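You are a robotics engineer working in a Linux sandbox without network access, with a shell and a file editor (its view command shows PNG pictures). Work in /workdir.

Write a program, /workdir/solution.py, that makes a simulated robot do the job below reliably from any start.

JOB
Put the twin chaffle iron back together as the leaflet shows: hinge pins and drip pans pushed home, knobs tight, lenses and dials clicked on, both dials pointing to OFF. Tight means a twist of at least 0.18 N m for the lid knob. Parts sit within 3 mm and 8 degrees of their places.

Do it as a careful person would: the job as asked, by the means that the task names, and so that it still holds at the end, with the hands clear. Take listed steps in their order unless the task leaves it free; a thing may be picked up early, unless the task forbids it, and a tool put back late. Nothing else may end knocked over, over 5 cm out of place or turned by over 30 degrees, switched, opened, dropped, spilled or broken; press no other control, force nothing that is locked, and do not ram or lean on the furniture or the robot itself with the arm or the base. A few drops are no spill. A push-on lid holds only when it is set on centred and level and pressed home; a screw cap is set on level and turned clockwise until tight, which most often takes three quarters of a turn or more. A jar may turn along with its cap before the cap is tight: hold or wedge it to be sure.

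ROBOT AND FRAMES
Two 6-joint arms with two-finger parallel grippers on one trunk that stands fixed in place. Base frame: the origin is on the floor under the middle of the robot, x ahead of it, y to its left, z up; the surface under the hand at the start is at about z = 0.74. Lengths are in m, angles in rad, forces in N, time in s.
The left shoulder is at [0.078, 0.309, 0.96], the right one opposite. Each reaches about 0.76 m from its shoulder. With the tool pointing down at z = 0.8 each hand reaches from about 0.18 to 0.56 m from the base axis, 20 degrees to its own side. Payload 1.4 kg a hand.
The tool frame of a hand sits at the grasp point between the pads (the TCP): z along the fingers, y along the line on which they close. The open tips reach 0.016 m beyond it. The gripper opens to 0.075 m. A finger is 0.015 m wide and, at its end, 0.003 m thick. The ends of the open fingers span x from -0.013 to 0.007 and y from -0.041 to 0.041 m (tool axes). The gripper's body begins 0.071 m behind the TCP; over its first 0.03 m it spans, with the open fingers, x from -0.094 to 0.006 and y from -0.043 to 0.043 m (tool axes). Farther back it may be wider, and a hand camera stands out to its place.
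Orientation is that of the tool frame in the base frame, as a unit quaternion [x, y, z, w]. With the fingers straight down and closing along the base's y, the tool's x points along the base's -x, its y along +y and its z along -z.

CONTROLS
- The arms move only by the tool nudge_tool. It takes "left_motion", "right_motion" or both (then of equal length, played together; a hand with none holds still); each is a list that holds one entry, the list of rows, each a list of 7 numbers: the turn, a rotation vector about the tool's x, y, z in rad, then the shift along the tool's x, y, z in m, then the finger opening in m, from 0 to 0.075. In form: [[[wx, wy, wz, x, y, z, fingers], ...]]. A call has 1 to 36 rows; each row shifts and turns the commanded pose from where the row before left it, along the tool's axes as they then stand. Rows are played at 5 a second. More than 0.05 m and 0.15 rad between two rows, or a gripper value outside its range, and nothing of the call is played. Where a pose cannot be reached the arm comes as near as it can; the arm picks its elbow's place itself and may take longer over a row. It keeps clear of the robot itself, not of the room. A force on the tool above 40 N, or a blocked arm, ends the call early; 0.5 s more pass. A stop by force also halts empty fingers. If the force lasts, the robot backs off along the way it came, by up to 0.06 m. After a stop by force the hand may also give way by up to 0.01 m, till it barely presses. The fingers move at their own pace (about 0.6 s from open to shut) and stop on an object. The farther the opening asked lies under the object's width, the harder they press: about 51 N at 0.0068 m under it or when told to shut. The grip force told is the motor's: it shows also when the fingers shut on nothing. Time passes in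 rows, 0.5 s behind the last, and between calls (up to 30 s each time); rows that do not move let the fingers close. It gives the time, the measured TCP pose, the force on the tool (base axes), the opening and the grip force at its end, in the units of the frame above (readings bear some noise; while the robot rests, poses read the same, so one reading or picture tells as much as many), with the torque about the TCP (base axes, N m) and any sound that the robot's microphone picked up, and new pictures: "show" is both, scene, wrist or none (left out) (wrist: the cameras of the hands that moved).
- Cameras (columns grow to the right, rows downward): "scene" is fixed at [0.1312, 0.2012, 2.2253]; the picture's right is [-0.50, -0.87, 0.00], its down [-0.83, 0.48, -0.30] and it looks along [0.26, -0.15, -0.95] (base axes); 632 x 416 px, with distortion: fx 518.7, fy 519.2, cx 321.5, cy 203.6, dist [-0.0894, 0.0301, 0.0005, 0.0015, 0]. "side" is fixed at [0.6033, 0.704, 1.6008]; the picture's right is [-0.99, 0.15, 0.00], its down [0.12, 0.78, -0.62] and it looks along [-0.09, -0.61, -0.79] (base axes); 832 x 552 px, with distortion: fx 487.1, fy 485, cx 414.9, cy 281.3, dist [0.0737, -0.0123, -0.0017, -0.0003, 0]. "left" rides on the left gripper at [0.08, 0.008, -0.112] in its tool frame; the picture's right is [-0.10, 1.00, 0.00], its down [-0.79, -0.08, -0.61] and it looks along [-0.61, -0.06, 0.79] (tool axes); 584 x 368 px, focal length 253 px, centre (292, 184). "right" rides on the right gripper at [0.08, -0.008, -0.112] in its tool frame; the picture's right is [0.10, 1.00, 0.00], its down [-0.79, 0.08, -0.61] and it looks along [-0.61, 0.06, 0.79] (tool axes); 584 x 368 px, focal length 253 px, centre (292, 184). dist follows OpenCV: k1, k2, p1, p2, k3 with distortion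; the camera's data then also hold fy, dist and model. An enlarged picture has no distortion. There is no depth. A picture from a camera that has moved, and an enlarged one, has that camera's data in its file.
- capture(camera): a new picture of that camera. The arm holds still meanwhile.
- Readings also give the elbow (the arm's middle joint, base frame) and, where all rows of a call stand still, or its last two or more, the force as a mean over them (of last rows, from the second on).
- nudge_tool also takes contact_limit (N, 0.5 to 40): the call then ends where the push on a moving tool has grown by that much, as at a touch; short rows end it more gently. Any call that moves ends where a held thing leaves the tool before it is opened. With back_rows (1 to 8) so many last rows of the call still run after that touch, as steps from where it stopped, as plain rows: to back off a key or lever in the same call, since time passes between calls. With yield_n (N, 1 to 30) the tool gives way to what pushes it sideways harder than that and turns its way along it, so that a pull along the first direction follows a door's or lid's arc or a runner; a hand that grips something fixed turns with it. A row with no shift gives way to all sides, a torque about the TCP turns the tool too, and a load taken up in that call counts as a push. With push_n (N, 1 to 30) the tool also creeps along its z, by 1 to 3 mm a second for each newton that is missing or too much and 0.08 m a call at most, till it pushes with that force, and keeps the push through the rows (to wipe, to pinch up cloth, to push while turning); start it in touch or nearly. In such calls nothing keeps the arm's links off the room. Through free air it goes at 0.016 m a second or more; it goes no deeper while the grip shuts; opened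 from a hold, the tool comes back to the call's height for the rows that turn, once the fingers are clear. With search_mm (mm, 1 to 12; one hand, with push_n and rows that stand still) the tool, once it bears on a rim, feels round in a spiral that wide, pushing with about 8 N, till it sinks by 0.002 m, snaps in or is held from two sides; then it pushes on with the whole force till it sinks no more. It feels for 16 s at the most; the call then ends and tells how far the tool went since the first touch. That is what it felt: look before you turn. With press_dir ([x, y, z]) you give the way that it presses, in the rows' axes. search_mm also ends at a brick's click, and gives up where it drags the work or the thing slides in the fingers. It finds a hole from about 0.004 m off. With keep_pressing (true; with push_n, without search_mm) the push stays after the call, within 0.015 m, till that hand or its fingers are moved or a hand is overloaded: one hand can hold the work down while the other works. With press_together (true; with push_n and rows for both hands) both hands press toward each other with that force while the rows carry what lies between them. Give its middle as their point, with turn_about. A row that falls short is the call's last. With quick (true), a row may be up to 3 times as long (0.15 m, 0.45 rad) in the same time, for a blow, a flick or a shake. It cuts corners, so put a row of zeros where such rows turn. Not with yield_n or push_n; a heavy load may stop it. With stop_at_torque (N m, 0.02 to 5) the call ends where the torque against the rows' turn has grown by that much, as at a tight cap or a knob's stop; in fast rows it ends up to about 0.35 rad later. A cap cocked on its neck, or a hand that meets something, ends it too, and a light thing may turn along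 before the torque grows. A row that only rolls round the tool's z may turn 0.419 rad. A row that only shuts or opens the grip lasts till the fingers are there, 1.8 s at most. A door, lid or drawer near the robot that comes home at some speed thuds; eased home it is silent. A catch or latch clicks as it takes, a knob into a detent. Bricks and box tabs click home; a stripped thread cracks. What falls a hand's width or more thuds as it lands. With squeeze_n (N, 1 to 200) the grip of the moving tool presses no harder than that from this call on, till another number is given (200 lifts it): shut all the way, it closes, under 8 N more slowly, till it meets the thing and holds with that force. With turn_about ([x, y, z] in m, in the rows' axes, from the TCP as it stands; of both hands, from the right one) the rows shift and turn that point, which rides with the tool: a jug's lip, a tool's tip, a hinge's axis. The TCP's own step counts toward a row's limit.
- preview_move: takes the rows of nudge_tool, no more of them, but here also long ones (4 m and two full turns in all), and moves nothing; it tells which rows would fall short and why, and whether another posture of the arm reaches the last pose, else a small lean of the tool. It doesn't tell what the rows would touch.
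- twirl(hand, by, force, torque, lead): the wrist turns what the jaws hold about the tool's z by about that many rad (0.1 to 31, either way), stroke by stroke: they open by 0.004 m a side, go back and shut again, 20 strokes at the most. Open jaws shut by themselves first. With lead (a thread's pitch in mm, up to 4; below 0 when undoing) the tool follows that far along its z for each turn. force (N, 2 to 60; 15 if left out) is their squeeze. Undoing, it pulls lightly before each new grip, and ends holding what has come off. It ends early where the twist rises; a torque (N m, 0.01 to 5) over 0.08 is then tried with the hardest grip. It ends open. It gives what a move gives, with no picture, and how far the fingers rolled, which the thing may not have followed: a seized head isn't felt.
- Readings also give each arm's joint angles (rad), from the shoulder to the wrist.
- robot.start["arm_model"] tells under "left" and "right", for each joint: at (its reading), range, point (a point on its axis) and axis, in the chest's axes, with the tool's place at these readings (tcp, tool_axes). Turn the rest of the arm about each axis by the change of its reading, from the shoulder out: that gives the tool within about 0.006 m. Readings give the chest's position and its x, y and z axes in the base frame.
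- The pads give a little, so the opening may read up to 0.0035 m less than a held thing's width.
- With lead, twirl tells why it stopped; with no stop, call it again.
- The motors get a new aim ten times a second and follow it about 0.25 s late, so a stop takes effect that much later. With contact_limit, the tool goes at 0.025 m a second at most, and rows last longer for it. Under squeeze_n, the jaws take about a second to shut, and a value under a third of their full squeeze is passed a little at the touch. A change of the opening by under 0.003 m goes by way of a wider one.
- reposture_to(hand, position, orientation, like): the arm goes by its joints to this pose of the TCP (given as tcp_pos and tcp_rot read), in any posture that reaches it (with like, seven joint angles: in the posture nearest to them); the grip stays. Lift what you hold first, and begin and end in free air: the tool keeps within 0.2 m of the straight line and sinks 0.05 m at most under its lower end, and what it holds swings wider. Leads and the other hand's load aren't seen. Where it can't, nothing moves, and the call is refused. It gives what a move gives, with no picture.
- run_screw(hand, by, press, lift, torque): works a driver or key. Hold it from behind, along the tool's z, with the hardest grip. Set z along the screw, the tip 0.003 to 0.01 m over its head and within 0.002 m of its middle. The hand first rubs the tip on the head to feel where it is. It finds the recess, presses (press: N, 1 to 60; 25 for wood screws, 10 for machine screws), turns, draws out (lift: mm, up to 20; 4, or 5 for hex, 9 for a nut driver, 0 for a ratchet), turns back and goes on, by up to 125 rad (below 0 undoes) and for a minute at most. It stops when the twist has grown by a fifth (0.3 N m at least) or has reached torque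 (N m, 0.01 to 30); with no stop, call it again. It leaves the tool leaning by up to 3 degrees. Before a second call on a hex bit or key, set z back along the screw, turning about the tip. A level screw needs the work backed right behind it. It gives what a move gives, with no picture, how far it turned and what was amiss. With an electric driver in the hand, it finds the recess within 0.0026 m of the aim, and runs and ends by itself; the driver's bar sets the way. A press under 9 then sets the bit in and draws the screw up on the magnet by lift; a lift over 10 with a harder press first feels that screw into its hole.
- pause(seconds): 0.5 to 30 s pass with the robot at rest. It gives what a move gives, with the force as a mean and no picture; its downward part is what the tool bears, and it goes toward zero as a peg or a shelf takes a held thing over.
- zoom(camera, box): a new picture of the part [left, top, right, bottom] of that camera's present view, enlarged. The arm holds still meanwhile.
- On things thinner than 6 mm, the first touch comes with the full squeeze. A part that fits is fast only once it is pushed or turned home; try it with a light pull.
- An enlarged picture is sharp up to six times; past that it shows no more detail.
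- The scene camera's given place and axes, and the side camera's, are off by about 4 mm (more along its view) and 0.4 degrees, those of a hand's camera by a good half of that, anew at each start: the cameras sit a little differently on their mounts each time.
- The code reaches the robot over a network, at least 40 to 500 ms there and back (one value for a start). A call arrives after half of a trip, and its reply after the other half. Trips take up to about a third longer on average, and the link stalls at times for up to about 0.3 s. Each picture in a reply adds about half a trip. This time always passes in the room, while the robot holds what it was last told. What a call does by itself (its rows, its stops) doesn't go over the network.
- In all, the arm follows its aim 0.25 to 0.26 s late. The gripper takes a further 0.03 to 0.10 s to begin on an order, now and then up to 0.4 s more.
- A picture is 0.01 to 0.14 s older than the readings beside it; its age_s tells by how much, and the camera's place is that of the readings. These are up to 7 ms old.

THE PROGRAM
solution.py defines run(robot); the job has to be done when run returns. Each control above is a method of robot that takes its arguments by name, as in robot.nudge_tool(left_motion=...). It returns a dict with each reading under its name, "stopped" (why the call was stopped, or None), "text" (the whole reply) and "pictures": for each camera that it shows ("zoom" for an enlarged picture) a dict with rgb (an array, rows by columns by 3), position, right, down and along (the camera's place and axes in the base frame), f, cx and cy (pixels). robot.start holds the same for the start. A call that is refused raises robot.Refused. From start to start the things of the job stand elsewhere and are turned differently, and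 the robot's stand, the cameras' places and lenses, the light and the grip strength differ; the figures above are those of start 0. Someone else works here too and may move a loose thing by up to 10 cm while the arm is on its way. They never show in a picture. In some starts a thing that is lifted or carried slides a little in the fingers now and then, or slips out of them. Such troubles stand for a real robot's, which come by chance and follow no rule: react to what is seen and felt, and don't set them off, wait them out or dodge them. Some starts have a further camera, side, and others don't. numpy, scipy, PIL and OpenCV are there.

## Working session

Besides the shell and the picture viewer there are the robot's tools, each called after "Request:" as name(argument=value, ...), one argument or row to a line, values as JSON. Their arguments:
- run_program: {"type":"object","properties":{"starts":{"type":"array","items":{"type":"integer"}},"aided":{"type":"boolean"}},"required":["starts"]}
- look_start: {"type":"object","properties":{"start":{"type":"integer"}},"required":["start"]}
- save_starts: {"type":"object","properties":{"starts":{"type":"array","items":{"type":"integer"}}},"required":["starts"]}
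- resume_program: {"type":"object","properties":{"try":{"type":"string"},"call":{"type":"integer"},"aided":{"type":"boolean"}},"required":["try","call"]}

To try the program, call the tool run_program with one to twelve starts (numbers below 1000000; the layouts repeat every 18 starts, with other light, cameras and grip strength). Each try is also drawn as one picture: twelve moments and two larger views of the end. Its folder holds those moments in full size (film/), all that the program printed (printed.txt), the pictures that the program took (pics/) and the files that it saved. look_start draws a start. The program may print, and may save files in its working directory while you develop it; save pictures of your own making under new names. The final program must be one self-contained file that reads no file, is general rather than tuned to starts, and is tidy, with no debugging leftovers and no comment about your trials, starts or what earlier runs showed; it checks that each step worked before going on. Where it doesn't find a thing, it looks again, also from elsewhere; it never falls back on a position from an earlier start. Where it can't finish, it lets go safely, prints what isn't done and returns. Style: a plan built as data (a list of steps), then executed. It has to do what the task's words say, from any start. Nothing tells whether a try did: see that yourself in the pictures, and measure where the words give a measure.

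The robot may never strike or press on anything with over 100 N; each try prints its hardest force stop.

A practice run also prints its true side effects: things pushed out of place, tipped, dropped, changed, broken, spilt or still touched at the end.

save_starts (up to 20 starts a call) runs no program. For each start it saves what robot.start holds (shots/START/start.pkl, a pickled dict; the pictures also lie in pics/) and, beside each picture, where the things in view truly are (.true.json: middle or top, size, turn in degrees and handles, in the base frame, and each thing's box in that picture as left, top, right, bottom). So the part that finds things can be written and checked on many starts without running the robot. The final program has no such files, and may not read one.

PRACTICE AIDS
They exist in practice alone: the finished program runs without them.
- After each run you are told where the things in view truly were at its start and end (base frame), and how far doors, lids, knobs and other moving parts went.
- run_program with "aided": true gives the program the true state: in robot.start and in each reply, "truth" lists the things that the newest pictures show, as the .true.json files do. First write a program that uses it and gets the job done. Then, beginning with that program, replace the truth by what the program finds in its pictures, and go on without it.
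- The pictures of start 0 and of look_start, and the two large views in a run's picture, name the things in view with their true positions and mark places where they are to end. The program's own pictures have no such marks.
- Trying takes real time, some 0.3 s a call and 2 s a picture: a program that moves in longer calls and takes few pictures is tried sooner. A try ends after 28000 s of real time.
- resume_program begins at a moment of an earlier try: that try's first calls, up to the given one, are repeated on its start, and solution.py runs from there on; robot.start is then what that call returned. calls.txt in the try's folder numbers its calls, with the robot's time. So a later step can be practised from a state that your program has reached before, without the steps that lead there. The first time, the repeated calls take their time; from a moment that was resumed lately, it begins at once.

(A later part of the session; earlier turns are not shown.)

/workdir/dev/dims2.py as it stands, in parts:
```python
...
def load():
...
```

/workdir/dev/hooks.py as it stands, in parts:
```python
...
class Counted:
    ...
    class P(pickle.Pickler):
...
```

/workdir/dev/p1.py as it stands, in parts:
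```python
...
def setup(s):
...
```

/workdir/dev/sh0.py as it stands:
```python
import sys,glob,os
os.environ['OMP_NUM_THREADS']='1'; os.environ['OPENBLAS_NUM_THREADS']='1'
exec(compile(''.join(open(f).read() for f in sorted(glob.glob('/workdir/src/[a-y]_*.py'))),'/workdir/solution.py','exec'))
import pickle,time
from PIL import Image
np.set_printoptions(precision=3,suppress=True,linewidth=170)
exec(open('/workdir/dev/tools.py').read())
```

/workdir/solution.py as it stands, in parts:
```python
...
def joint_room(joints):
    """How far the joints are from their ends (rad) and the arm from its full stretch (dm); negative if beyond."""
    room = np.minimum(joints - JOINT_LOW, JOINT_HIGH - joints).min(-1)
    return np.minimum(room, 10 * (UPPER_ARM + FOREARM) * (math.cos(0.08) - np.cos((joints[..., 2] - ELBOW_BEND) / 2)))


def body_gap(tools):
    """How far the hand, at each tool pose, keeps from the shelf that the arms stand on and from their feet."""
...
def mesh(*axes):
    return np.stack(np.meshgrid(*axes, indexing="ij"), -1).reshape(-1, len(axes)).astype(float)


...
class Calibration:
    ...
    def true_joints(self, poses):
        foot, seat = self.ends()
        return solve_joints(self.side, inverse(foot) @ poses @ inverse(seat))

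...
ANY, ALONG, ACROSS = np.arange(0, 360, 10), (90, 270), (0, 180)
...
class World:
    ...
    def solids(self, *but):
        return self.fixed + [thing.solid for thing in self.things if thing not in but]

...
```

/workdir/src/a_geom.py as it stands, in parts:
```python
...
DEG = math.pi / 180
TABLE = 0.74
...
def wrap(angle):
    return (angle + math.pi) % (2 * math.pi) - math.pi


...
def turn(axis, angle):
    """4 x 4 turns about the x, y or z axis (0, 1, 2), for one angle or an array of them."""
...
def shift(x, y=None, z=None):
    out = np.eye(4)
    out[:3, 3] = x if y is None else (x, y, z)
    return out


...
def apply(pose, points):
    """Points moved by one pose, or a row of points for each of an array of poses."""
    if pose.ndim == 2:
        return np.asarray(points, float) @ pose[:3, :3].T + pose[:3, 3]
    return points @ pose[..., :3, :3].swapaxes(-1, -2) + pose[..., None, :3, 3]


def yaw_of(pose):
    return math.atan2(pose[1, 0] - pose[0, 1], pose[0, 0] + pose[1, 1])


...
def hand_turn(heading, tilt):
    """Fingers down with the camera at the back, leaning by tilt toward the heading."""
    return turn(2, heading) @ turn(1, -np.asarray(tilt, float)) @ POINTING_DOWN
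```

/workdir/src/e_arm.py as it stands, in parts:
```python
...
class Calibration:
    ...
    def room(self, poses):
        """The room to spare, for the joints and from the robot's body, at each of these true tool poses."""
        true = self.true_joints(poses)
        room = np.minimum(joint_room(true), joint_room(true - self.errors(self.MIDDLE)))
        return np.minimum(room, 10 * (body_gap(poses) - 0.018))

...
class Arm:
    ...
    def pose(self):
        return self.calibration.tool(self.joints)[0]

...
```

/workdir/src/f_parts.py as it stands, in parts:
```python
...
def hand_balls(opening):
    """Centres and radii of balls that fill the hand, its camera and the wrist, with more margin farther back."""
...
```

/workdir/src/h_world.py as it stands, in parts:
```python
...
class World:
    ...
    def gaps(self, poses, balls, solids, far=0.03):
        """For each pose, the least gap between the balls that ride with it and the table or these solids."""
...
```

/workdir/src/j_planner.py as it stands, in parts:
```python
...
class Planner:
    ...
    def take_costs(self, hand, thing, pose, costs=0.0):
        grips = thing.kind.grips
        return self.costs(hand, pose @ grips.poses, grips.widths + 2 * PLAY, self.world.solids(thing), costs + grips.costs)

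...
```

View /tmp/a.png

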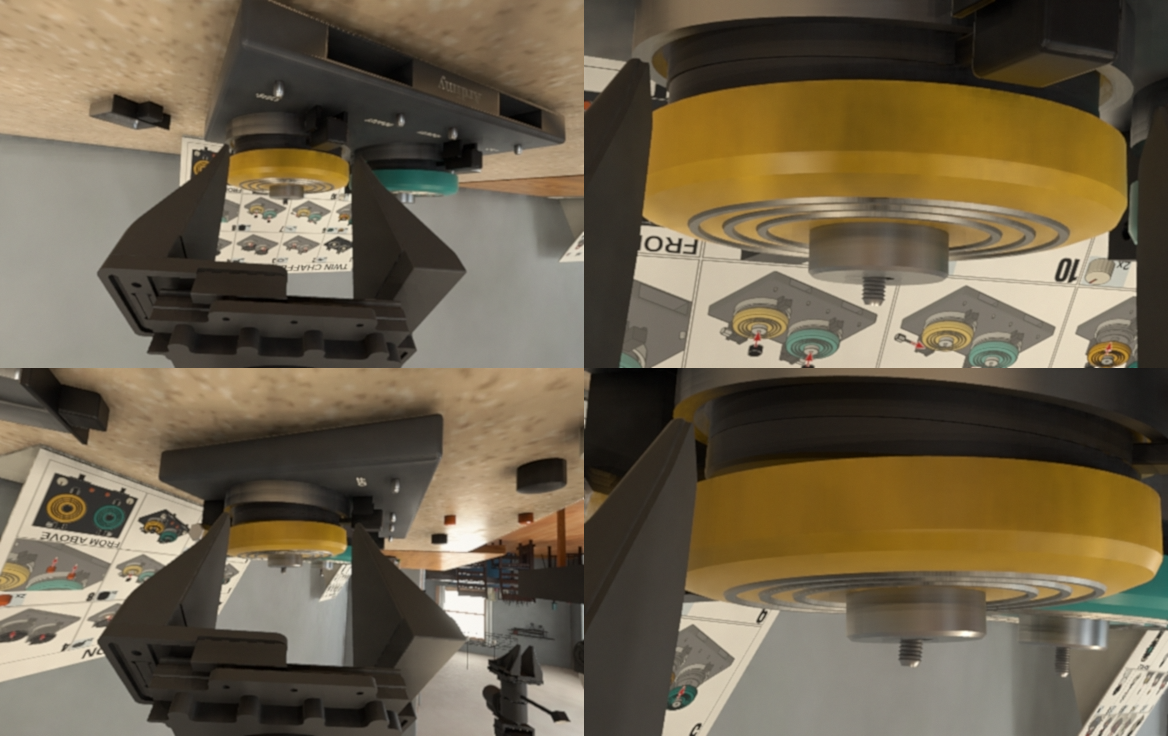

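```bash
cd /workdir; cat dev/p1.py dev/p2.py dev/lay2.py; ls /tmp/w*.pkl shots; grep -n "peck" runs/022_start2/log.txt | tail -32 | cut -c1-150
```

```text
from sh0 import *
from common import truth
class FakeRobot: pass
def setup(s):
    R=FakeRobot(); R.start=pickle.load(open(f'/workdir/shots/{s}/start.pkl','rb'))
    W=World(None); T=truth(s)
    W.things=[Thing(KINDS[t['name']],level(tpose(t))) for t in T]; W.base=W.things[0]
    if s<9:
        L,top,lp=pickle.load(open(f'/tmp/w{s+18}.pkl','rb')); K={k.name:k for k in KINDS.values()}
        off=W.base.pose@inverse(L[0][1])
        W.things=[Thing(K[n],off@p) for n,p in L]; W.base=W.things[0]; W.top=top+off[:2,3]; W.fixed=[(leaflet_shape(420),off@lp)]
    else:
        P=np.array([t.pose[:2,3] for t in W.things]); x0=P[:,0].min()-0.035; W.top=np.array([(x0,-0.6),(x0+0.7,-0.6),(x0+0.7,0.6),(x0,0.6)]); W.fixed=[(leaflet_shape(420),flat_pose(x0+0.5,W.base.pose[1,3],TABLE,0))]
    return W,[Hand(R,n,W) for n in ('left','right')]
def describe(g):
    return '%d'%round(math.degrees(math.acos(-g[2,2])))
if __name__=='__main__':
  for s in map(int,sys.argv[1:]):
    W,H=setup(s); P=Planner(W,H); out=[]; t0=time.time()
    for st in PLAN:
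        o=st.kind.name.split()[-1 if st.kind not in (LOWER,UPPER) else 0][:4]+':'
        th=W.loose(st.kind)
        if not th: continue
        for hop in range(4):
            m=P.best_move(st,th)
            if m is None: o+='NONE'+str([(t.pose[:2,3].round(2).tolist(),round(yaw_of(t.pose)/DEG)) for t in th]); m=Move(0,H[0],th[0],0); break
            o+=f"{m.hand.name[0]}{describe(st.kind.grips.poses[m.grip])}/{m.cost:.0f}"
            if m.stopover is None: break
            o+='>'; m.thing.pose=m.stopover
        m.thing.pose=W.base.pose@st.seat; m.thing.step=st; out.append(o)
    print(s,' '.join(out),'t=%.0f'%(time.time()-t0),flush=True)
from p1 import *
for s in (0,2,5,7,9,10,12,13,15,17):
    W,H=setup(s); P=Planner(W,H)
    for th in W.loose(PIN):
        if th.pose[0,3]<0.64: continue
        line_=f'{s} pin {th.pose[:2,3].round(2)} {yaw_of(th.pose)/DEG:.0f} rel {(inverse(W.base.pose)@th.pose)[:2,3].round(3)}'
        for mis in ([0],[-15,15],[-30,30]):
            rows=[]
            for x in (-2,8):
              for m in mis:
                for lean in range(-55,56,5):
                    g=grips(((x,0,8),6,ACROSS,lean,0)).poses@shift(0,0,3.5*MM)
                    c=shift(x*MM,0,0.008); g=c@turn(2,m*DEG)@inverse(c)@g
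                    rows+=[(a,lean,m,x) for a in g]
            G=np.array([r[0] for r in rows]); best=(np.inf,)
            n=0
            for h in H:
                c=P.costs(h,th.pose@G,np.full(len(G),0.012),W.solids(th)); n+=np.isfinite(c).sum()
                if c.min()<best[0]:
                    i=c.argmin(); best=(round(c.min(),1),h.name[0],describe(G[i]),rows[i][1:],h.calibration.room(th.pose@G[i]).round(2))
            line_+=f' | {n} {best}'
        print(line_.replace('np.float64',''))
from p1 import *
ims=[]
for s in map(int,sys.argv[1:]):
    W,H=setup(s); P=Planner(W,H)
    im=np.full((330,520,3),255,np.uint8)
    px=lambda p:np.c_[260-p[:,1]*400,370-p[:,0]*400].astype(np.int32)
    cv2.polylines(im,[px(W.top)],True,(150,150,150))
    for side in (1,-1):
        for r in (0.56,0.66): cv2.circle(im,tuple(px(np.array([[0.06,0.3*side]]))[0].tolist()),int(r*400),(220,200,200))
    for sh,po in W.fixed: cv2.polylines(im,[cv2.convexHull(px(apply(po,sh.hull)))],True,(0,150,0))
    for t in W.things:
        c=0 if t is W.base else min(P.take_costs(h,t,t.pose).min() for h in H)
        col=(0,0,0) if c<16 else (255,140,0) if np.isfinite(c) else (255,0,0)
        cv2.polylines(im,[cv2.convexHull(px(apply(t.pose,t.kind.shape.hull)))],True,col)
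        cv2.line(im,*map(tuple,px(apply(t.pose,[(0,0,0),(0,0.1,0) if t is W.base else (0,-0.04,0) if t.kind is PAN else (-0.03,0,0) if t.kind is PIN else (0,0,0)])).tolist()),col,2)
        if c>=16: cv2.putText(im,t.kind.name.split()[-1]+' %.0f'%c,tuple((px(t.pose[None,:3,3])[0]+(10,-8)).tolist()),0,0.4,col)
    cv2.putText(im,str(s),(5,20),0,0.7,(0,0,255)); ims.append(im)
from common import sheet
sheet(ims,3,'/tmp/a.png',0.85)
/tmp/w18.pkl
/tmp/w19.pkl
/tmp/w20.pkl
/tmp/w21.pkl
/tmp/w22.pkl
/tmp/w23.pkl
/tmp/w24.pkl
/tmp/w25.pkl
/tmp/w26.pkl

shots:
0
1
10
11
12
13
14
15
16
17
2
3
4
5
6
7
8
9
12:  peck [-0.1  0.7 -1.5] 0.0 found [-1.6  0.2 -1. ] exerted [-1.4  1.1  0.1]
13:  peck [0.7 0.6 3. ] 0.0 found [1.1 0.8 0.2] exerted [ 2.4 -1.7  1.2]
14:  peck [ 0.7  0.6 -1.5] 0.0 found [-1.6  1.5 -1. ] exerted [1.  0.  0.2]
20:  peck [ 0.   0.  20.6] 0.0 found [ 0.4 -0.2 23.9] exerted [-7.1 -0.9 -2.9]
21:  peck [-0.2  0.1 11.9] 0.0 found [-0.5 -0.3 14.3] exerted [-1.9 -0.2 -1.2]
22:  peck [0.1 0.3 2.3] 0.0 found [1.9 0.3 5.9] exerted [-8.6 -1.8 -3. ]
23:  peck [1.9 0.3 4.9] 2.5 found [ 1.5  4.6 -0.6] exerted [ 2.  -0.2 -0.9]
24:  peck [-0.9  0.1  3. ] 0.0 found [0.7 0.5 4.7] exerted [ 1.6 -0.4 -0.5]
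25:  peck [-0.9  0.1 -1.5] 0.0 found [0.2 0.5 0.2] exerted [-3.3 -0.8 -1.4]
30:  peck [ 0.  0. 22.] 0.0 found [ 2.7  0.8 26.3] exerted [11.7 -6.7  1.9]
31:  peck [ 2.7  0.8 25.3] 3 found [ 0.3  0.1 13.5] exerted [-2.3 -1.   0.9]
32:  peck [-1.3 -0.4  1.5] 0.0 found [-0.2 -0.7  4.8] exerted [ 5.4 -3.9  0.9]
42:  peck [ 0.   0.  37.9] 0.0 found [ 1.   1.3 41.8] exerted [ 2.1 -0.4 -0. ]
43:  peck [ 1.   1.3 40.8] 3 found [ 0.9  0.3 40.5] exerted [ 9.7 -0.7  0.2]
44:  peck [-0.5 -0.7 45.8] 0.0 found [ 0.6 -1.1 44. ] exerted [-7.2  2.2 -0.1]
45:  peck [-0.5 -0.7 36. ] 0.0 found [ 3.9 -0.7 39.1] exerted [-4.4  1.6  0.4]
46:  peck [-2.  -0.3 27.1] 0.0 found [ 4.3 -0.5 31.6] exerted [-6.1  2.7  0.7]
47:  peck [ 4.3 -0.5 30.6] 3 found [ 4.9 -1.5 22.2] exerted [ 5.  -1.6  1.4]
48:  peck [-2.  -0.  10.2] 0.0 found [ 3.  -0.4 14.1] exerted [-6.2  2.5  0.6]
49:  peck [ 3.  -0.4 13.1] 3 found [ 3.9 -1.1  9.9] exerted [3.6 1.1 1.1]
50:  peck [-2.   0.2  0.5] 0.0 found [ 3.7 -0.2  7.9] exerted [-2.6  2.4  0.2]
51:  peck [ 3.7 -0.2  6.9] 3 found [ 4.3 -0.7  6.2] exerted [ 1.8  1.8 -0.6]
52:  peck [-1.9 -0.5 11.9] 0.0 found [ 3.9 -0.6 12.7] exerted [ 1.2 -0.7  1.4]
53:  peck [-1.9 -0.5  4.7] 0.0 found [ 3.5 -0.1  9.6] exerted [ 8.9 -1.9  1.3]
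54:  peck [ 3.5 -0.1  8.6] 3 found [ 4.2 -1.1  6.4] exerted [ 7.3 -0.1  0.1]
55:  peck [-1.9 -0.8  0.5] 0.0 found [4. 0. 8.] exerted [0.9 1.1 0.6]
56:  peck [4. 0. 7.] 3 found [ 4.3 -0.8  5.3] exerted [ 5.1  0.6 -0.3]
57:  peck [-1.9 -1.1  0.5] 0.0 found [ 3.6 -0.   7.5] exerted [-1.8  1.9  0.7]
58:  peck [ 3.6 -0.   6.5] 3 found [ 4.4 -0.5  5.4] exerted [-1.1  2.6 -0.4]
59:  peck [-1.4  0.  11.5] 0.0 found [ 3.9 -0.5 12. ] exerted [-0.6 -0.1  1. ]
60:  peck [-1.4  0.   4. ] 0.0 found [-0.5 -0.7  6.9] exerted [4.  0.1 0.1]
61:  peck [-0.8  0.8  0.5] 0.0 found [-0.8 -0.3  3.6] exerted [ 5.3 -0.1 -0.4]
```

```bash
cd /workdir; cat src/b_shape_core.py src/g_find.py
```

```text
# ---------------------------------------------------------------- shapes

def around(radius, z, count, x=0.0, y=0.0):
    angle = (np.arange(count) + 0.5) * 2 * math.pi / count
    return np.c_[x + radius * np.cos(angle), y + radius * np.sin(angle), np.full(count, z)]


def mesh(*axes):
    return np.stack(np.meshgrid(*axes, indexing="ij"), -1).reshape(-1, len(axes)).astype(float)


class Shape:
    """A thing in its own frame, given in mm: solids that hide and block, edges and coloured spots that show."""
    SKIN = 0.35 * MM

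    def __init__(self, spacing):
        self.spacing = spacing
        self.tubes, self.blocks, self.corners, self.barrels, self.rims = [], [], [], [], []
        self.marks, self.spots = np.zeros((0, 7)), {}

    @property
    def hull(self):
        return np.vstack(self.corners)

    @property
    def radius(self):
        return np.linalg.norm(self.hull[:, :2], axis=1).max()

    def tube(self, x, y, inner, outer, low, high):
        self.tubes.append(np.array([x, y, inner, outer, low, high]) * MM)
        self.corners.append(np.vstack([around(outer, z, 16, x, y) for z in (low, high)]) * MM)

    def solid(self, corners):
        """The convex body with these corners."""
        self.corners.append(np.reshape(corners, (-1, 3)) * MM)
        faces = np.unique(ConvexHull(self.corners[-1]).equations.round(7), axis=0)
        self.blocks.append((faces[:, :3], -faces[:, 3]))
        return np.array(corners, float)

    def block(self, xs, ys, zs):
        return self.solid([[(xs[i], ys[j], z) for i, j in ((0, 0), (1, 0), (1, 1), (0, 1))] for z in zs])

    def paint(self, colour, points):
        self.spots[colour] = np.vstack([self.spots.get(colour, np.zeros((0, 3))), np.reshape(points, (-1, 3)) * MM])

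    def mark(self, points, tangents, weight):
        self.marks = np.vstack([self.marks, np.c_[points * MM, tangents, np.full(len(points), weight)]])

    def stroke(self, start, end, weight=1.0):
        start, end = np.array(start, float), np.array(end, float)
        count = max(2, round(np.linalg.norm(end - start) / self.spacing))
        share = (np.arange(count)[:, None] + 0.8) / (count + 0.6)
        self.mark(start + share * (end - start), np.tile(unit(end - start), (count, 1)), weight)

    def frame(self, ends, weight=1.0):
        """Marks all edges of a prism."""
        for i in range(len(ends[0])):
            self.stroke(ends[0][i], ends[1][i], weight)
            for end in ends:
                self.stroke(end[i - 1], end[i], weight)

    def circle(self, centre, radius, weight=1.0, axis=2):
        count = max(8, round(2 * math.pi * radius / self.spacing))
        angle = np.arange(count) * 2 * math.pi / count
        radial = np.roll(np.c_[np.zeros(count), np.cos(angle), np.sin(angle)], axis, 1)
        self.mark(np.array(centre) + radius * radial, np.cross(np.eye(3)[axis], radial), weight)

    def barrel(self, start, end, radius, end_radius=None, weight=1.0):
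        """A round surface whose outline depends on where it is seen from."""
        ends = np.array([start, end], float) * MM
        count = max(2, round(np.linalg.norm(ends[1] - ends[0]) / (self.spacing * MM)))
        self.barrels.append((ends, radius * MM, (radius if end_radius is None else end_radius) * MM, weight, count))

    def rounded(self, centre, radius, fillet, weight=1.0):
        """A rounded rim (a torus about z) whose outline depends on where it is seen from."""
        count = max(8, round(2 * math.pi * (radius + abs(fillet)) / self.spacing))
        self.rims.append((np.array(centre) * MM, radius * MM, fillet * MM, weight, count))

    def edges(self, eye):
        marks = [self.marks]
        for (start, end), first, last, weight, count in self.barrels:
            axis = unit(end - start)
            toward = unit(eye - start - axis * ((eye - start) @ axis))
            sine = min(first / max((eye - start) @ toward, 1e-6), 0.9)
            share = (np.arange(count)[:, None] + 0.8) / (count + 0.6)
            for hand in (1, -1):
                out = hand * np.cross(axis, toward) * math.sqrt(1 - sine ** 2) + toward * sine
                a, b = start + first * out, end + last * out
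                marks.append(np.c_[a + share * (b - a), np.tile(np.r_[unit(b - a), weight], (count, 1))])
        for centre, radius, fillet, weight, count in self.rims:
            angle = np.arange(count) * 2 * math.pi / count
            radial = np.c_[np.cos(angle), np.sin(angle), np.zeros(count)]
            tangent, core = np.cross(UP, radial), centre + radius * radial
            out = unit(np.cross(tangent, eye - core))
            out *= np.sign((out * radial).sum(1, keepdims=True) + 1e-9)
            marks.append(np.c_[core + fillet * out, tangent, np.full(count, weight)])
        marks = np.vstack(marks)
        return marks[:, :3], marks[:, 3:6], marks[:, 6]

    def hides(self, points, eye):
        """Which of the points a solid hides from the eye."""
        way = eye - points
        way = np.where(np.abs(way) < 1e-9, 1e-9, way)
        hidden = np.zeros(len(points), bool)
        for normals, limits in self.blocks:
            rate = way @ normals.T
            cross = (limits - self.SKIN - points @ normals.T) / np.where(np.abs(rate) < 1e-12, 1e-12, rate)
            hidden |= np.where(rate < 0, cross, 0).max(1, initial=0) < np.where(rate > 0, cross, 1).min(1, initial=1)
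        level = (way[:, :2] ** 2).sum(1)
        for x, y, inner, outer, low, high in self.tubes:
            offset = points[:, :2] - (x, y)
            middle = -(offset * way[:, :2]).sum(1) / level
            miss = (offset ** 2).sum(1) / level - middle ** 2
            half = np.sqrt(np.maximum((outer - self.SKIN) ** 2 / level - miss, 0))
            a, b = (low + self.SKIN - points[:, 2]) / way[:, 2], (high - self.SKIN - points[:, 2]) / way[:, 2]
            enter = np.maximum(np.maximum(np.minimum(a, b), middle - half), 0)
            leave = np.minimum(np.minimum(np.maximum(a, b), middle + half), 1)
            bore = np.sqrt(np.maximum((inner + self.SKIN) ** 2 / level - miss, 0)) * (inner > 0)
            hidden |= (enter < leave) & ((enter < middle - bore) | (leave > middle + bore))
        return hidden


    def distance(self, points):
        """How far the points lie outside the solids, or a little less."""
        best = np.full(len(points), np.inf)
        for normals, limits in self.blocks:
            best = np.minimum(best, (points @ normals.T - limits).max(1))
        for x, y, inner, outer, low, high in self.tubes:
            radius = np.hypot(points[:, 0] - x, points[:, 1] - y)
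            aside = np.maximum(radius - outer, inner - radius if inner else -1)
            above = np.maximum(points[:, 2] - high, low - points[:, 2])
            best = np.minimum(best, np.where((aside > 0) & (above > 0), np.hypot(aside, above), np.maximum(aside, above)))
        return best


# ---------------------------------------------------------------- finding things by colour and outline

class Colours:
    """For each pixel of a view, the odds that it shows each paint, judged against the table's colour."""
    PAINTS = {"table": ((0, 0, -0.25), (0.045, 0.055, 0.4)), "black": ((-0.11, -0.19, -1.2), (0.1, 0.11, 0.38)),
              "steel": ((-0.115, -0.175, -0.25), (0.05, 0.06, 0.35)), "white": ((-0.1, -0.115, 0.27), (0.05, 0.06, 0.22)),
              "copper": ((0.43, 0.5, -0.7), (0.17, 0.17, 0.45)), "amber": ((0.6, 1.1, -0.6), (0.2, 0.35, 0.45)),
              "teal": ((-0.95, -0.15, -0.5), (0.3, 0.12, 0.4)), "yellow": ((0.1, 1.0, -0.3), (0.11, 0.35, 0.4))}
    LOOKS_LIKE = {"black": ("steel", 0.75), "white": ("steel", 0.75), "steel": ("white", 0.9), "amber": ("copper", 0.7),
                  "copper": ("amber", 0.7)}

    def __init__(self, view, reference):
        self.view = view
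        small = self.features(cv2.resize(view.rgb, tuple(view.size // 2), interpolation=cv2.INTER_AREA)) - reference
        odds = {name: np.exp(-0.5 * (((small - np.float32(mean)) / np.float32(sd)) ** 2).sum(2)) * float(0.01 / np.prod(sd)) ** 0.3
                for name, (mean, sd) in self.PAINTS.items()}
        total = sum(odds.values()) + 0.002
        odds.update({name: odds[name] + share * odds[other] for name, (other, share) in self.LOOKS_LIKE.items()})
        self.odds = {name: (value / total).astype(np.float32) for name, value in odds.items()}

    @staticmethod
    def features(rgb):
        mix = np.array([[1, -1, 0], [0, 1, -1], [1 / 3, 1 / 3, 1 / 3]], np.float32)
        return cv2.transform(np.log(rgb.astype(np.float32) + 4), mix)

    def rule_out(self, mask):
        """Nothing more is to be found in these pixels, and a thing may lie next to them."""
        mask = cv2.resize(mask, tuple(self.view.size // 2), interpolation=cv2.INTER_NEAREST) > 0
        for name, odds in self.odds.items():
            odds[mask] = 0.7 if name == "table" else 0.0

    def at(self, colour, points):
        pixels = (self.view.project(points)[0] / 2 - 0.25).astype(np.float32)
        return cv2.remap(self.odds[colour], pixels, None, cv2.INTER_LINEAR)

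    def rate(self, shape, poses):
        """How well a shape's spots and its surroundings agree with the picture, at each of the poses."""
        odds = {colour: self.at(colour, apply(poses, points)) for colour, points in shape.spots.items()}
        return (0.3 + 0.7 * odds.pop("table").mean(1)) * np.hstack(list(odds.values())).mean(1)

    def best_place(self, kind, height):
        """The upright pose at this height where the kind's spots agree best, and how well."""
        random = np.random.default_rng(0)
        colour, spots = next(iter(kind.shape.spots.items()))
        seeds = np.argwhere(cv2.blur(self.odds[colour], (3, 3)) > 0.5)[:, ::-1]
        if not len(seeds):
            return np.eye(4), 0.0
        seeds = self.view.on_plane(seeds[random.integers(len(seeds), size=9000)] * 2 + 0.5, height + spots[0, 2])
        yaws = random.uniform(-math.pi, math.pi, len(seeds))
        draws = np.c_[seeds[:, :2] - apply(turn(2, yaws), spots[:1])[:, 0, :2], yaws]
        scatter = np.r_[[max(3 * MM, 0.08 * kind.shape.radius)] * 2, 10 * DEG]
        for keep in (240, 120, 60, 30, 15, 8, 1):
            scores = self.rate(kind.shape, flat_pose(draws[:, 0], draws[:, 1], height, draws[:, 2]))
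            best, scatter = draws[np.argsort(-scores)[:keep]], 0.8 * scatter
            draws = np.vstack([best, np.resize(best, (1500, 3)) + scatter * random.normal(size=(1500, 3))])
        return flat_pose(best[0, 0], best[0, 1], height, best[0, 2]), scores.max()

    def largest(self, colour):
        """The outline, on the table, of the largest patch of this paint."""
        mask = cv2.morphologyEx((cv2.blur(self.odds[colour], (3, 3)) > 0.5).astype(np.uint8), cv2.MORPH_OPEN, np.ones((3, 3)))
        outlines = cv2.findContours(mask, cv2.RETR_EXTERNAL, cv2.CHAIN_APPROX_SIMPLE)[0]
        if not outlines:
            return np.zeros((0, 2))
        return self.view.on_plane(cv2.convexHull(max(outlines, key=cv2.contourArea))[:, 0] * 2 + 0.5, TABLE)[:, :2]


def pointing(views, pose):
    """A dial's pose turned so that its y axis runs along the red pointer; None if that does not show."""
    angles = np.arange(0, 360, 2) * DEG
    strokes = apply(pose @ turn(2, angles), mesh([0], np.linspace(5, 12, 8), [17.7]) * MM)
    redness = 0
    for view in views:
        pixels = view.project(strokes)[0]
        if view.inside(pixels).all():
            red = Colours.features(cv2.remap(view.rgb, pixels.astype(np.float32), None, cv2.INTER_LINEAR))[..., 0].mean(1)
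            redness = redness + red - np.median(red)
    if np.max(redness) < 0.07:
        return None
    weight = np.maximum(redness - 0.5 * redness.max(), 0) * (np.abs(wrap(angles - angles[redness.argmax()])) < 30 * DEG)
    return pose @ turn(2, np.angle(weight @ np.exp(1j * angles)))
```

```bash
cd /workdir/dev; cat sh0.py; (python3 lay2.py 0 1 2 3 4 5 6 7 8 && cp /tmp/a.png /tmp/l1.png; python3 lay2.py 9 10 11 12 13 14 15 16 17 && cp /tmp/a.png /tmp/l2.png) 2>&1 | tail -3
```

```text
import sys,glob,os
os.environ['OMP_NUM_THREADS']='1'; os.environ['OPENBLAS_NUM_THREADS']='1'
exec(compile(''.join(open(f).read() for f in sorted(glob.glob('/workdir/src/[a-y]_*.py'))),'/workdir/solution.py','exec'))
import pickle,time
from PIL import Image
np.set_printoptions(precision=3,suppress=True,linewidth=170)
exec(open('/workdir/dev/tools.py').read())
```

View /tmp/l1.png

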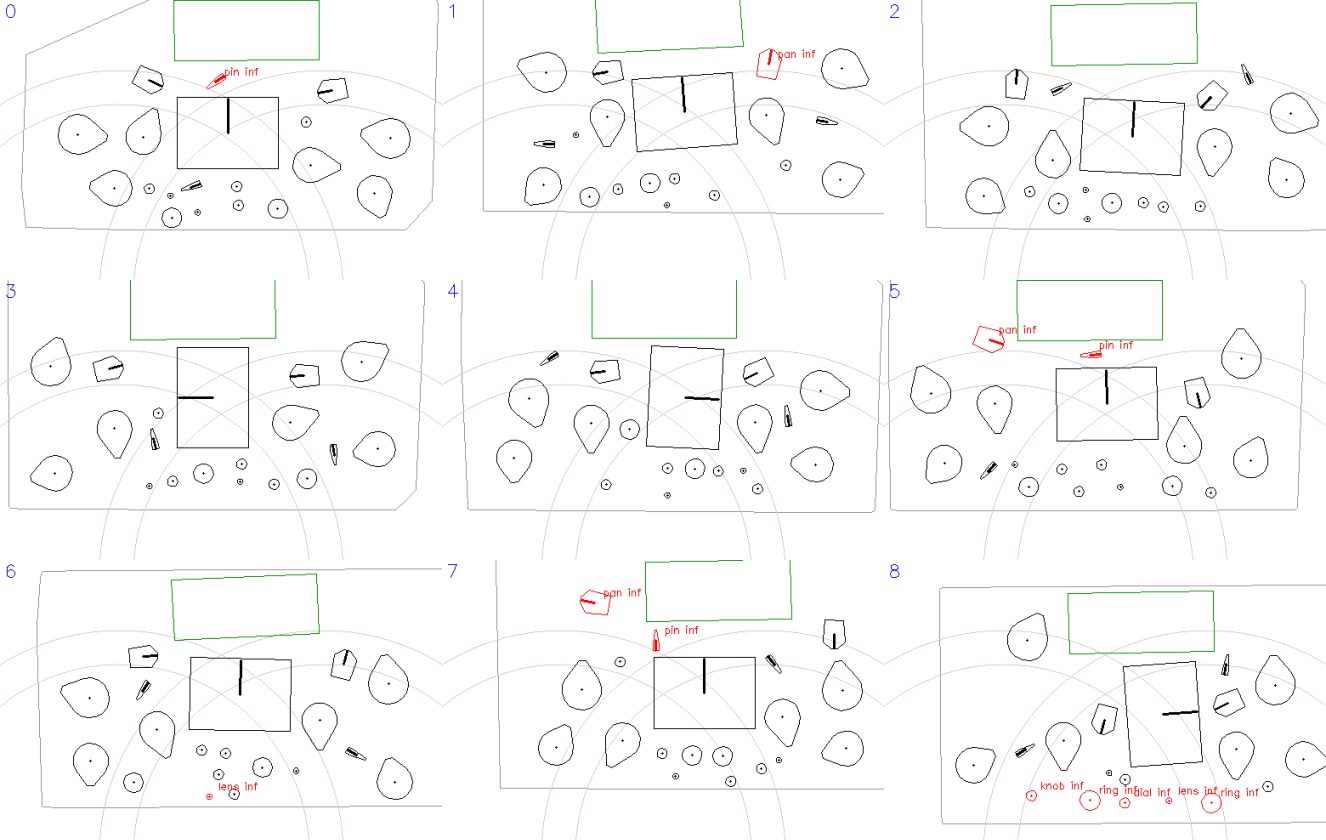

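View /tmp/l2.png

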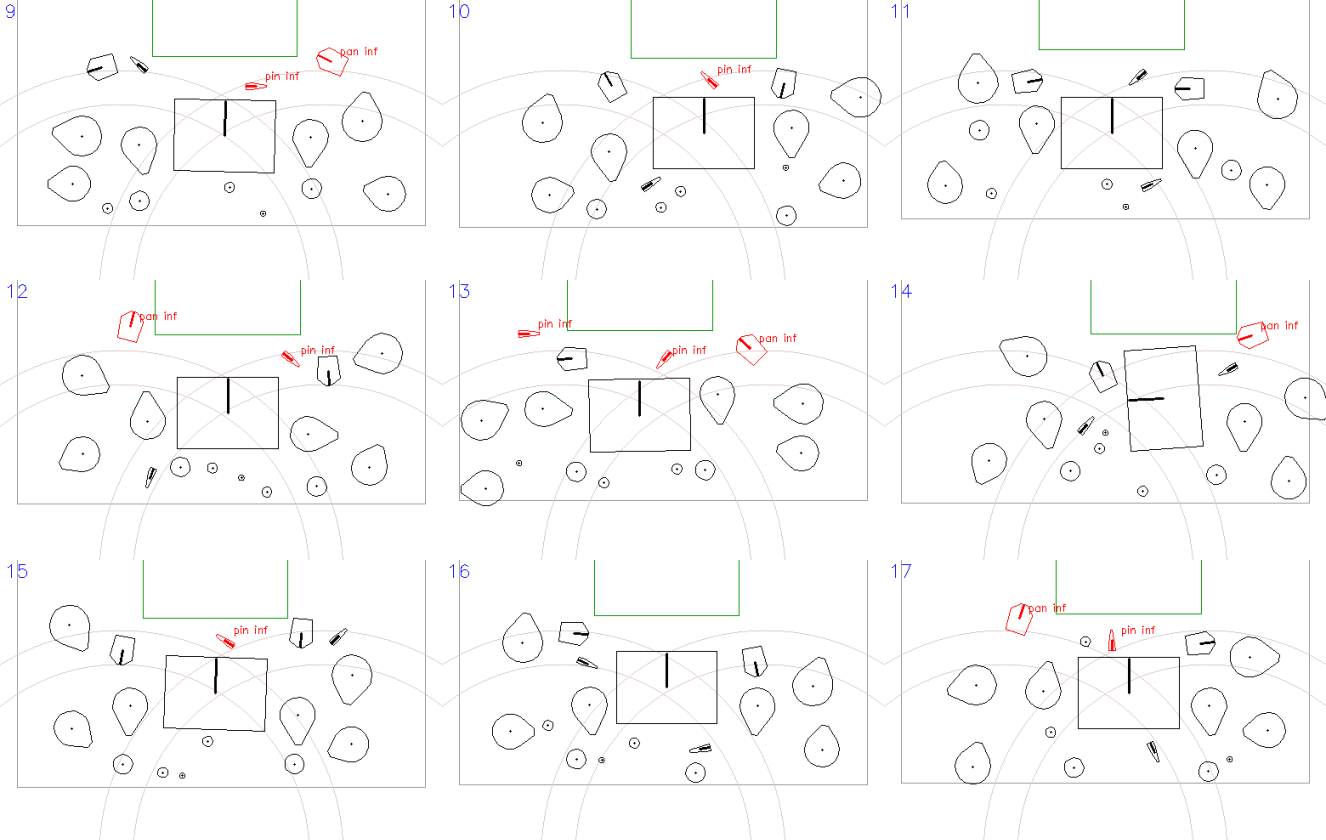

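```bash
cd /workdir/dev; python3 p2.py; cat > p3.py <<'E'
from p1 import *
for s in range(18):
    W,H=setup(s); P=Planner(W,H)
    for th in W.things[1:]:
        if min(P.take_costs(h,th,th.pose).min() for h in H)<16: continue
        pts=apply(th.pose,th.kind.shape.hull)
        r=[np.hypot(pts[:,0]-0.06,pts[:,1]-0.3*sd) for sd in (1,-1)]; i=int(r[1].min()<r[0].min())
        hd=math.atan2(th.pose[1,3]-0.3*(1,-1)[i],th.pose[0,3]-0.06)
        print(s,th.kind.name,th.pose[:2,3].round(3),'r %.3f..%.3f'%(r[i].min(),r[i].max()),'yaw-heading %.0f'%(wrap(yaw_of(th.pose)-hd)/DEG),'base',W.base.pose[:2,3].round(2))
# reach of the fingertips at table
W,H=setup(2); h=H[0]
for roll in (0,20,40,60,90):
    best=[]
    for tilt in range(30,86,2):
        rs=np.arange(0.6,0.82,0.002)
        T=np.array([shift(0.06+r,0.3,TABLE+0.006)@hand_turn(0,tilt*DEG)@turn(2,roll*DEG)@shift(0,0,-0.016) for r in rs])
        ok=(h.calibration.room(T)>0.02)&(W.gaps(T,hand_balls(0)[:18],[])>0.002)
        if ok.any(): best.append((round(rs[ok].max(),3),tilt))
    print(roll,best[::2],max(best))
E
python3 p3.py | sed 's/np.float64//g'
```

```text
0 pin [0.68 0.02] 126 rel [-0.036  0.149] | 0 (inf,) | 0 (inf,) | 0 (inf,)
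2 pin [ 0.71 -0.42] 25 rel [0.326 0.202] | 98 ((0.7), 'r', '47', (-15, 0, -2), (0.29)) | 176 ((0.2), 'r', '50', (-5, -15, -2), (0.37)) | 259 ((0.1), 'r', '50', (0, -30, -2), (0.39))
2 pin [0.67 0.13] -64 rel [-0.214  0.132] | 126 ((0.3), 'l', '50', (5, 0, -2), (0.25)) | 287 ((0.1), 'l', '50', (5, 15, -2), (0.51)) | 307 ((0.1), 'l', '50', (0, 30, -2), (0.59))
5 pin [0.7  0.04] 94 rel [-0.046  0.146] | 0 (inf,) | 0 (inf,) | 0 (inf,)
7 pin [0.69 0.02] 1 rel [-0.143  0.155] | 9 ((10.6), 'l', '57', (-45, 0, -2), (0.22)) | 33 ((1.2), 'l', '52', (-15, -15, -2), (0.16)) | 20 ((4.1), 'l', '50', (-5, -30, -2), (0.08))
9 pin [0.74 0.24] 48 rel [-0.258  0.207] | 75 ((2.2), 'l', '48', (-30, 0, 8), (0.17)) | 207 ((0.9), 'l', '53', (-20, -15, -2), (0.28)) | 237 ((0.7), 'l', '52', (-15, -30, -2), (0.26))
9 pin [ 0.67 -0.1 ] -89 rel [0.09  0.147] | 5 ((47.4), 'r', '53', (20, 0, 8), (0.02)) | 5 ((9.9), 'r', '48', (30, 15, 8), (0.07)) | 11 ((2.3), 'r', '45', (5, -30, 8), (0.12))
10 pin [ 0.69 -0.13] 46 rel [0.014 0.158] | 0 (inf,) | 0 (inf,) | 0 (inf,)
12 pin [ 0.69 -0.21] -129 rel [0.188 0.156] | 75 ((0.7), 'r', '42', (15, 0, 8), (0.36)) | 172 ((0.1), 'r', '50', (5, -15, 8), (0.55)) | 217 ((0.1), 'r', '50', (0, -30, 8), (0.62))
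13 pin [0.77 0.39] -89 rel [-0.321  0.246] | 79 ((31.5), 'l', '58', (50, 0, -2), (0.14)) | 155 ((10.9), 'l', '57', (45, -15, 8), (0.17)) | 122 ((6.2), 'l', '61', (40, 30, 8), (0.08))
13 pin [ 0.69 -0.  ] 140 rel [0.072 0.16 ] | 0 (inf,) | 0 (inf,) | 0 (inf,)
15 pin [ 0.69 -0.01] 57 rel [0.022 0.156] | 0 (inf,) | 0 (inf,) | 0 (inf,)
15 pin [ 0.7  -0.35] -47 rel [0.357 0.181] | 108 ((0.4), 'r', '50', (5, 0, -2), (0.24)) | 254 ((0.1), 'r', '50', (5, 15, -2), (0.45)) | 305 ((0.1), 'r', '50', (0, 30, -2), (0.51))
17 pin [ 0.69 -0.02] 3 rel [-0.05   0.156] | 0 (inf,) | 0 (inf,) | 1 ((47.4), 'r', '45', (35, -30, -2), (0.08))
0 hinge pin [0.683 0.016] r 0.658..0.716 yaw-heading 151 base [ 0.53 -0.02]
1 drip pan [ 0.737 -0.312] r 0.631..0.720 yaw-heading 79 base [ 0.6  -0.06]
5 drip pan [0.749 0.339] r 0.651..0.733 yaw-heading -23 base [ 0.56 -0.01]
5 hinge pin [0.705 0.043] r 0.679..0.716 yaw-heading 116 base [ 0.56 -0.01]
6 lamp lens [0.229 0.034] r 0.307..0.323 yaw-heading 143 base [ 0.53 -0.06]
7 drip pan [0.799 0.201] r 0.714..0.780 yaw-heading 177 base [ 0.53 -0.12]
7 hinge pin [0.689 0.021] r 0.656..0.716 yaw-heading 25 base [ 0.53 -0.12]
8 heating ring [0.218 0.044] r 0.273..0.330 yaw-heading 91 base [ 0.47 -0.17]
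8 heating ring [ 0.21  -0.313] r 0.122..0.180 yaw-heading -79 base [ 0.47 -0.17]
8 lid knob [0.232 0.215] r 0.177..0.207 yaw-heading -42 base [ 0.47 -0.17]
8 heat dial [ 0.21  -0.058] r 0.270..0.300 yaw-heading -118 base [ 0.47 -0.17]
8 lamp lens [ 0.217 -0.188] r 0.185..0.201 yaw-heading -71 base [ 0.47 -0.17]
9 hinge pin [ 0.671 -0.104] r 0.631..0.660 yaw-heading -107 base [ 0.53 -0.01]
9 drip pan [ 0.745 -0.324] r 0.644..0.724 yaw-heading 157 base [ 0.53 -0.01]
10 hinge pin [ 0.692 -0.134] r 0.622..0.680 yaw-heading 31 base [ 0.53 -0.12]
12 drip pan [0.79  0.266] r 0.684..0.774 yaw-heading 79 base [ 0.53 -0.02]
12 hinge pin [ 0.69  -0.208] r 0.614..0.666 yaw-heading -137 base [ 0.53 -0.02]
13 hinge pin [0.767 0.393] r 0.706..0.726 yaw-heading -96 base [0.53 0.07]
13 hinge pin [ 0.688 -0.001] r 0.668..0.729 yaw-heading 166 base [0.53 0.07]
13 drip pan [ 0.724 -0.256] r 0.616..0.704 yaw-heading 132 base [0.53 0.07]
14 drip pan [ 0.761 -0.432] r 0.674..0.759 yaw-heading -150 base [ 0.58 -0.17]
15 hinge pin [ 0.688 -0.011] r 0.660..0.717 yaw-heading 32 base [0.53 0.02]
17 hinge pin [ 0.69 -0.02] r 0.657..0.718 yaw-heading -21 base [ 0.53 -0.07]
17 drip pan [0.753 0.251] r 0.647..0.738 yaw-heading 76 base [ 0.53 -0.07]
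0 [((0.62), 30), ((0.638), 34), ((0.654), 38), ((0.67), 42), ((0.686), 46), ((0.7), 50)] ((0.7), 50)
20 [((0.622), 30), ((0.64), 34), ((0.656), 38), ((0.672), 42), ((0.686), 46), ((0.7), 50)] ((0.7), 50)
40 [((0.63), 30), ((0.646), 34), ((0.662), 38), ((0.678), 42), ((0.692), 46), ((0.706), 50), ((0.718), 54)] ((0.722), 56)
60 [((0.638), 30), ((0.656), 34), ((0.67), 38), ((0.686), 42), ((0.698), 46), ((0.712), 50), ((0.722), 54), ((0.732), 58), ((0.74), 62)] ((0.744), 64)
90 [((0.658), 30), ((0.674), 34), ((0.688), 38), ((0.7), 42), ((0.712), 46), ((0.724), 50), ((0.734), 54), ((0.742), 58), ((0.748), 62)] ((0.75), 64)
```

```bash
cd /workdir/dev; cat > p4.py <<'E'
from p1 import *
for s in (6,8):
    W,H=setup(s); P=Planner(W,H)
    for th in W.things[1:]:
        if th.pose[0,3]>0.25: continue
        g0=th.kind.grips; z=apply(g0.poses[3],(0,0,0.016))[2]
        rows=mesh(ANY,np.arange(-45,61,5),(0,-15,15))
        G=np.array([shift(0,0,z)@hand_turn(h*DEG,t*DEG)@turn(0,l*DEG)@shift(0,0,-0.016) for h,t,l in rows])
        out=f'{s} {th.kind.name} {th.pose[:2,3].round(3)}'
        for h in H:
            T=th.pose@G; true=h.calibration.true_joints(T); jr=joint_room(true); bg=body_gap(T); gp=W.gaps(T,hand_balls(g0.widths[0]+0.012),W.solids(th))
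            ok=(jr>0.05)&(gp>0.0)&(rows[:,2]==0)
            if ok.any():
                i=np.flatnonzero(ok)[bg[ok].argmax()]; out+=f' | {h.name[0]} gap {bg[i]*1e3:.0f} hd {wrap(rows[i,0]*DEG+yaw_of(th.pose))/DEG:.0f} tilt {rows[i,1]:.0f} jr {jr[i]:.2f} g {gp[i]*1e3:.1f}'
        print(out)
E
python3 p4.py; grep -n "preview" -r ../runs/*/solution.py -l | head; grep -n -B1 -A12 "preview" e*.py | head -60
```

```text
6 heat dial [ 0.236 -0.039] | l gap 53 hd -7 tilt -35 jr 0.10 g 0.8 | r gap 53 hd -7 tilt -35 jr 0.46 g 0.8
6 lamp lens [0.229 0.034] | l gap 33 hd 25 tilt -30 jr 0.80 g 0.4 | r gap 25 hd 45 tilt -25 jr 0.06 g 1.0
8 heating ring [0.218 0.044] | l gap 11 hd -58 tilt -20 jr 0.50 g 0.6 | r gap 11 hd -58 tilt -20 jr 0.16 g 0.6
8 heating ring [ 0.21  -0.313] | l gap -18 hd -94 tilt 35 jr 0.08 g 0.2 | r gap 7 hd -44 tilt -20 jr 0.66 g 0.6
8 lid knob [0.232 0.215] | l gap 49 hd 2 tilt -35 jr 0.56 g 1.8 | r gap 35 hd -38 tilt -35 jr 0.25 g 1.8
8 heat dial [ 0.21  -0.058] | l gap 14 hd 10 tilt -30 jr 0.53 g 0.3 | r gap 14 hd 10 tilt -30 jr 0.50 g 0.3
8 lamp lens [ 0.217 -0.188] | l gap 13 hd 44 tilt -25 jr 0.23 g 1.0 | r gap 14 hd -46 tilt -25 jr 0.64 g 1.0
../runs/003_start0/solution.py
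../runs/015_start2/solution.py
../runs/016_start2/solution.py
e1.py-18-    print('wall',time.time()-t0)
e1.py:19:    print(robot.preview_move(left_motion=[[[0,0,0,-0.3,0,0,0.07]]]))
--
e9.py-17-        P = [a, *P[:n]]
e9.py:18:        t = robot.preview_move(right_motion=[[row(now, raised(a, 0.05)), row(raised(a, 0.05), a)] + [row(p, q) for p, q in zip(P, P[1:])]])['text']
e9.py-19-        out.append((P, t)); log(round(y, 2), round(z, 2), t[:230])
e9.py-20-    pickle.dump(out, open('probe.pkl', 'wb'))
```

```bash
cd /workdir; cat dev/e9.py; cut -c1-300 runs/016_start2/log.txt | head -30; ls runs/01[56]_start2; python3 - <<'E'
import json
for s in (8,):
    d=json.load(open(f'/workdir/shots/{s}/pics/000_scene.true.json'))
    d=d if isinstance(d,list) else d.get('things',d)
    for t in d: print(t['name'],t.get('centre') or t)
E
```

```text
import re
def run(robot):
    CTX['robot'] = robot = Counted(robot)
    job = CTX['job'] = load_state('/workdir/runs/014_start2/s0.pkl')
    h = job.hands[1]; out = []; rnd = np.random.default_rng(1)
    def row(a, b):
        ch = inverse(a) @ b
        return [*rotation_vector(ch[:3, :3]).tolist(), *ch[:3, 3].tolist(), 0.07]
    now = chain(-1, h.aim)[0]
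    while len(out) < 130:
        R = hand_turn(rnd.uniform(-2, 2), rnd.uniform(-15, 55) * DEG); y = rnd.uniform(-0.62, 0.1); z = rnd.uniform(0.745, 0.92)
        a = shift(0.42, y, z) @ R; b = shift(0.14, y, z) @ R
        P = np.array(line(a, b, 14))
        ok = joint_room(solve_joints(-1, np.array([a, *P]))) > 0.03
        if not ok[:8].all(): continue
        n = 14 if ok.all() else int(np.argmin(ok)) - 1
        P = [a, *P[:n]]
        t = robot.preview_move(right_motion=[[row(now, raised(a, 0.05)), row(raised(a, 0.05), a)] + [row(p, q) for p, q in zip(P, P[1:])]])['text']
        out.append((P, t)); log(round(y, 2), round(z, 2), t[:230])
    pickle.dump(out, open('probe.pkl', 'wb'))
-0.52 0.91 every row is in reach
-0.02 0.82 right hand would fall short: row 13, 14, 15 (row 13: the arm would meet the robot's body; short by 0.017 m and 0.0 rad; no clear posture reaches the last pose from here)
-0.4 0.82 right hand would fall short: row 9, 10, 11 (row 9: the arm would meet the robot's body; short by 0.018 m and 0.0 rad; no clear posture reaches the last pose from here; it does with the tool turned by [0.0, 0.227, -0.122] rad about
-0.47 0.79 every row is in reach
-0.27 0.92 right hand would fall short: row 16 (row 16: the arm would meet the robot's body; short by 0.018 m and 0.0 rad; no clear posture reaches the last pose from here; it does with the tool turned by [-0.436, 0.279, 0.0] rad about the b
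-0.23 0.79 right hand would fall short: row 12, 13, 14, 15, 16 (row 12: the arm would meet the robot's body; short by 0.004 m and 0.0 rad; no clear posture reaches the last pose from here)
-0.18 0.91 right hand would fall short: row 11, 12, 13, 14, 15, 16 (row 11: the arm would meet the robot's body; short by 0.008 m and 0.0 rad; no clear posture reaches the last pose from here; it does with the tool turned by [-0.175, -0.087,
-0.29 0.76 every row is in reach
-0.19 0.79 right hand would fall short: row 9 (row 9: the arm would meet the robot's body; short by 0.018 m and 0.0 rad; no clear posture reaches the last pose from here; it does with the tool turned by [0.017, 0.227, 0.122] rad about the ba
-0.25 0.88 right hand would fall short: row 15, 16 (row 15: the arm would meet the robot's body; short by 0.022 m and 0.0 rad; no clear posture reaches the last pose from here)
-0.48 0.76 right hand would fall short: row 12, 13 (row 12: the arm would meet the robot's body; short by 0.015 m and 0.0 rad; no clear posture reaches the last pose from here; it does with the tool turned by [0.262, 0.384, -0.244] rad about
0.01 0.83 right hand would fall short: row 12, 13, 14, 15, 16 (row 12: the arm would meet the robot's body; short by 0.01 m and 0.0 rad; no clear posture reaches the last pose from here)
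-0.16 0.87 right hand would fall short: row 14, 15, 16 (row 14: the arm would meet the robot's body; short by 0.023 m and 0.0 rad; no clear posture reaches the last pose from here)
-0.47 0.86 every row is in reach
-0.2 0.75 right hand would fall short: row 12, 13, 14, 15, 16 (row 12: the arm would meet the robot's body; short by 0.009 m and 0.0 rad; no clear posture reaches the last pose from here)
-0.02 0.9 every row is in reach
-0.07 0.78 right hand would fall short: row 13, 14, 15, 16 (row 13: the arm would meet the robot's body; short by 0.007 m and 0.0 rad; no clear posture reaches the last pose from here)
-0.03 0.77 right hand would fall short: row 12, 13, 14, 15, 16 (row 12: the arm would meet the robot's body; short by 0.005 m and 0.0 rad; no clear posture reaches the last pose from here)
-0.12 0.78 right hand would fall short: row 13, 14, 15, 16 (row 13: the arm would meet the robot's body; short by 0.005 m and 0.0 rad; no clear posture reaches the last pose from here)
-0.43 0.82 right hand would fall short: row 16 (row 16: the arm would meet the robot's body; short by 0.019 m and 0.0 rad; no clear posture reaches the last pose from here)
-0.35 0.87 right hand would fall short: row 13, 14, 15, 16 (row 13: the arm would meet the robot's body; short by 0.005 m and 0.0 rad; no clear posture reaches the last pose from here)
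0.0 0.86 right hand would fall short: row 14, 15, 16 (row 14: the arm would meet the robot's body; short by 0.016 m and 0.0 rad; no clear posture reaches the last pose from here)
-0.23 0.78 right hand would fall short: row 12, 13, 14, 15, 16 (row 12: the arm would meet the robot's body; short by 0.009 m and 0.0 rad; no clear posture reaches the last pose from here)
-0.12 0.77 every row is in reach
-0.14 0.82 right hand would fall short: row 14, 15, 16 (row 14: the arm would meet the robot's body; short by 0.022 m and 0.0 rad; no clear posture reaches the last pose from here)
-0.1 0.81 right hand would fall short: row 8, 9, 10, 11, 12, 13, 14, 15, 16 (row 8: the arm would meet the robot's body; short by 0.013 m and 0.0 rad; no clear posture reaches the last pose from here)
-0.54 0.78 every row is in reach
-0.39 0.85 right hand would fall short: row 13, 14, 15, 16 (row 13: the arm would meet the robot's body; short by 0.013 m and 0.0 rad; no clear posture reaches the last pose from here)
-0.05 0.88 every row is in reach
-0.12 0.83 right hand would fall short: row 8, 9, 10, 11, 12, 13, 14, 15, 16 (row 8: the arm would meet the robot's body; short by 0.013 m and 0.0 rad; no clear posture reaches the last pose from here)
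runs/015_start2:
calls.txt
film
film.png
log.txt
pics
printed.txt
solution.py

runs/016_start2:
calls.txt
film
film.png
log.txt
pics
printed.txt
probe.pkl
solution.py
twin chaffle iron base [0.471, -0.171, 0.781]
heating ring [0.218, 0.042, 0.744]
lower waffle plate [0.376, 0.121, 0.748]
upper waffle plate [0.325, 0.378, 0.764]
teal iron lid [0.699, 0.222, 0.755]
hinge pin [0.366, 0.233, 0.748]
drip pan [0.454, 0.002, 0.75]
heating ring [0.211, -0.313, 0.744]
lower waffle plate [0.35, -0.386, 0.748]
upper waffle plate [0.338, -0.592, 0.764]
yellow iron lid [0.571, -0.5, 0.755]
hinge pin [0.616, -0.356, 0.748]
drip pan [0.502, -0.362, 0.75]
lid knob [0.232, 0.214, 0.75]
heat dial [0.21, -0.059, 0.749]
lamp lens [0.218, -0.189, 0.747]
```

```bash
cd /workdir; ls shots/8/pics; python3 -c "
import cv2
a=cv2.imread('shots/8/pics/000_scene.png'); cv2.imwrite('/tmp/a.png',cv2.resize(a,None,fx=1.7,fy=1.7))"
```

```text
000_left.json
000_left.png
000_left.true.json
000_right.json
000_right.png
000_right.true.json
000_scene.json
000_scene.png
000_scene.true.json
000_side.json
000_side.png
000_side.true.json
```

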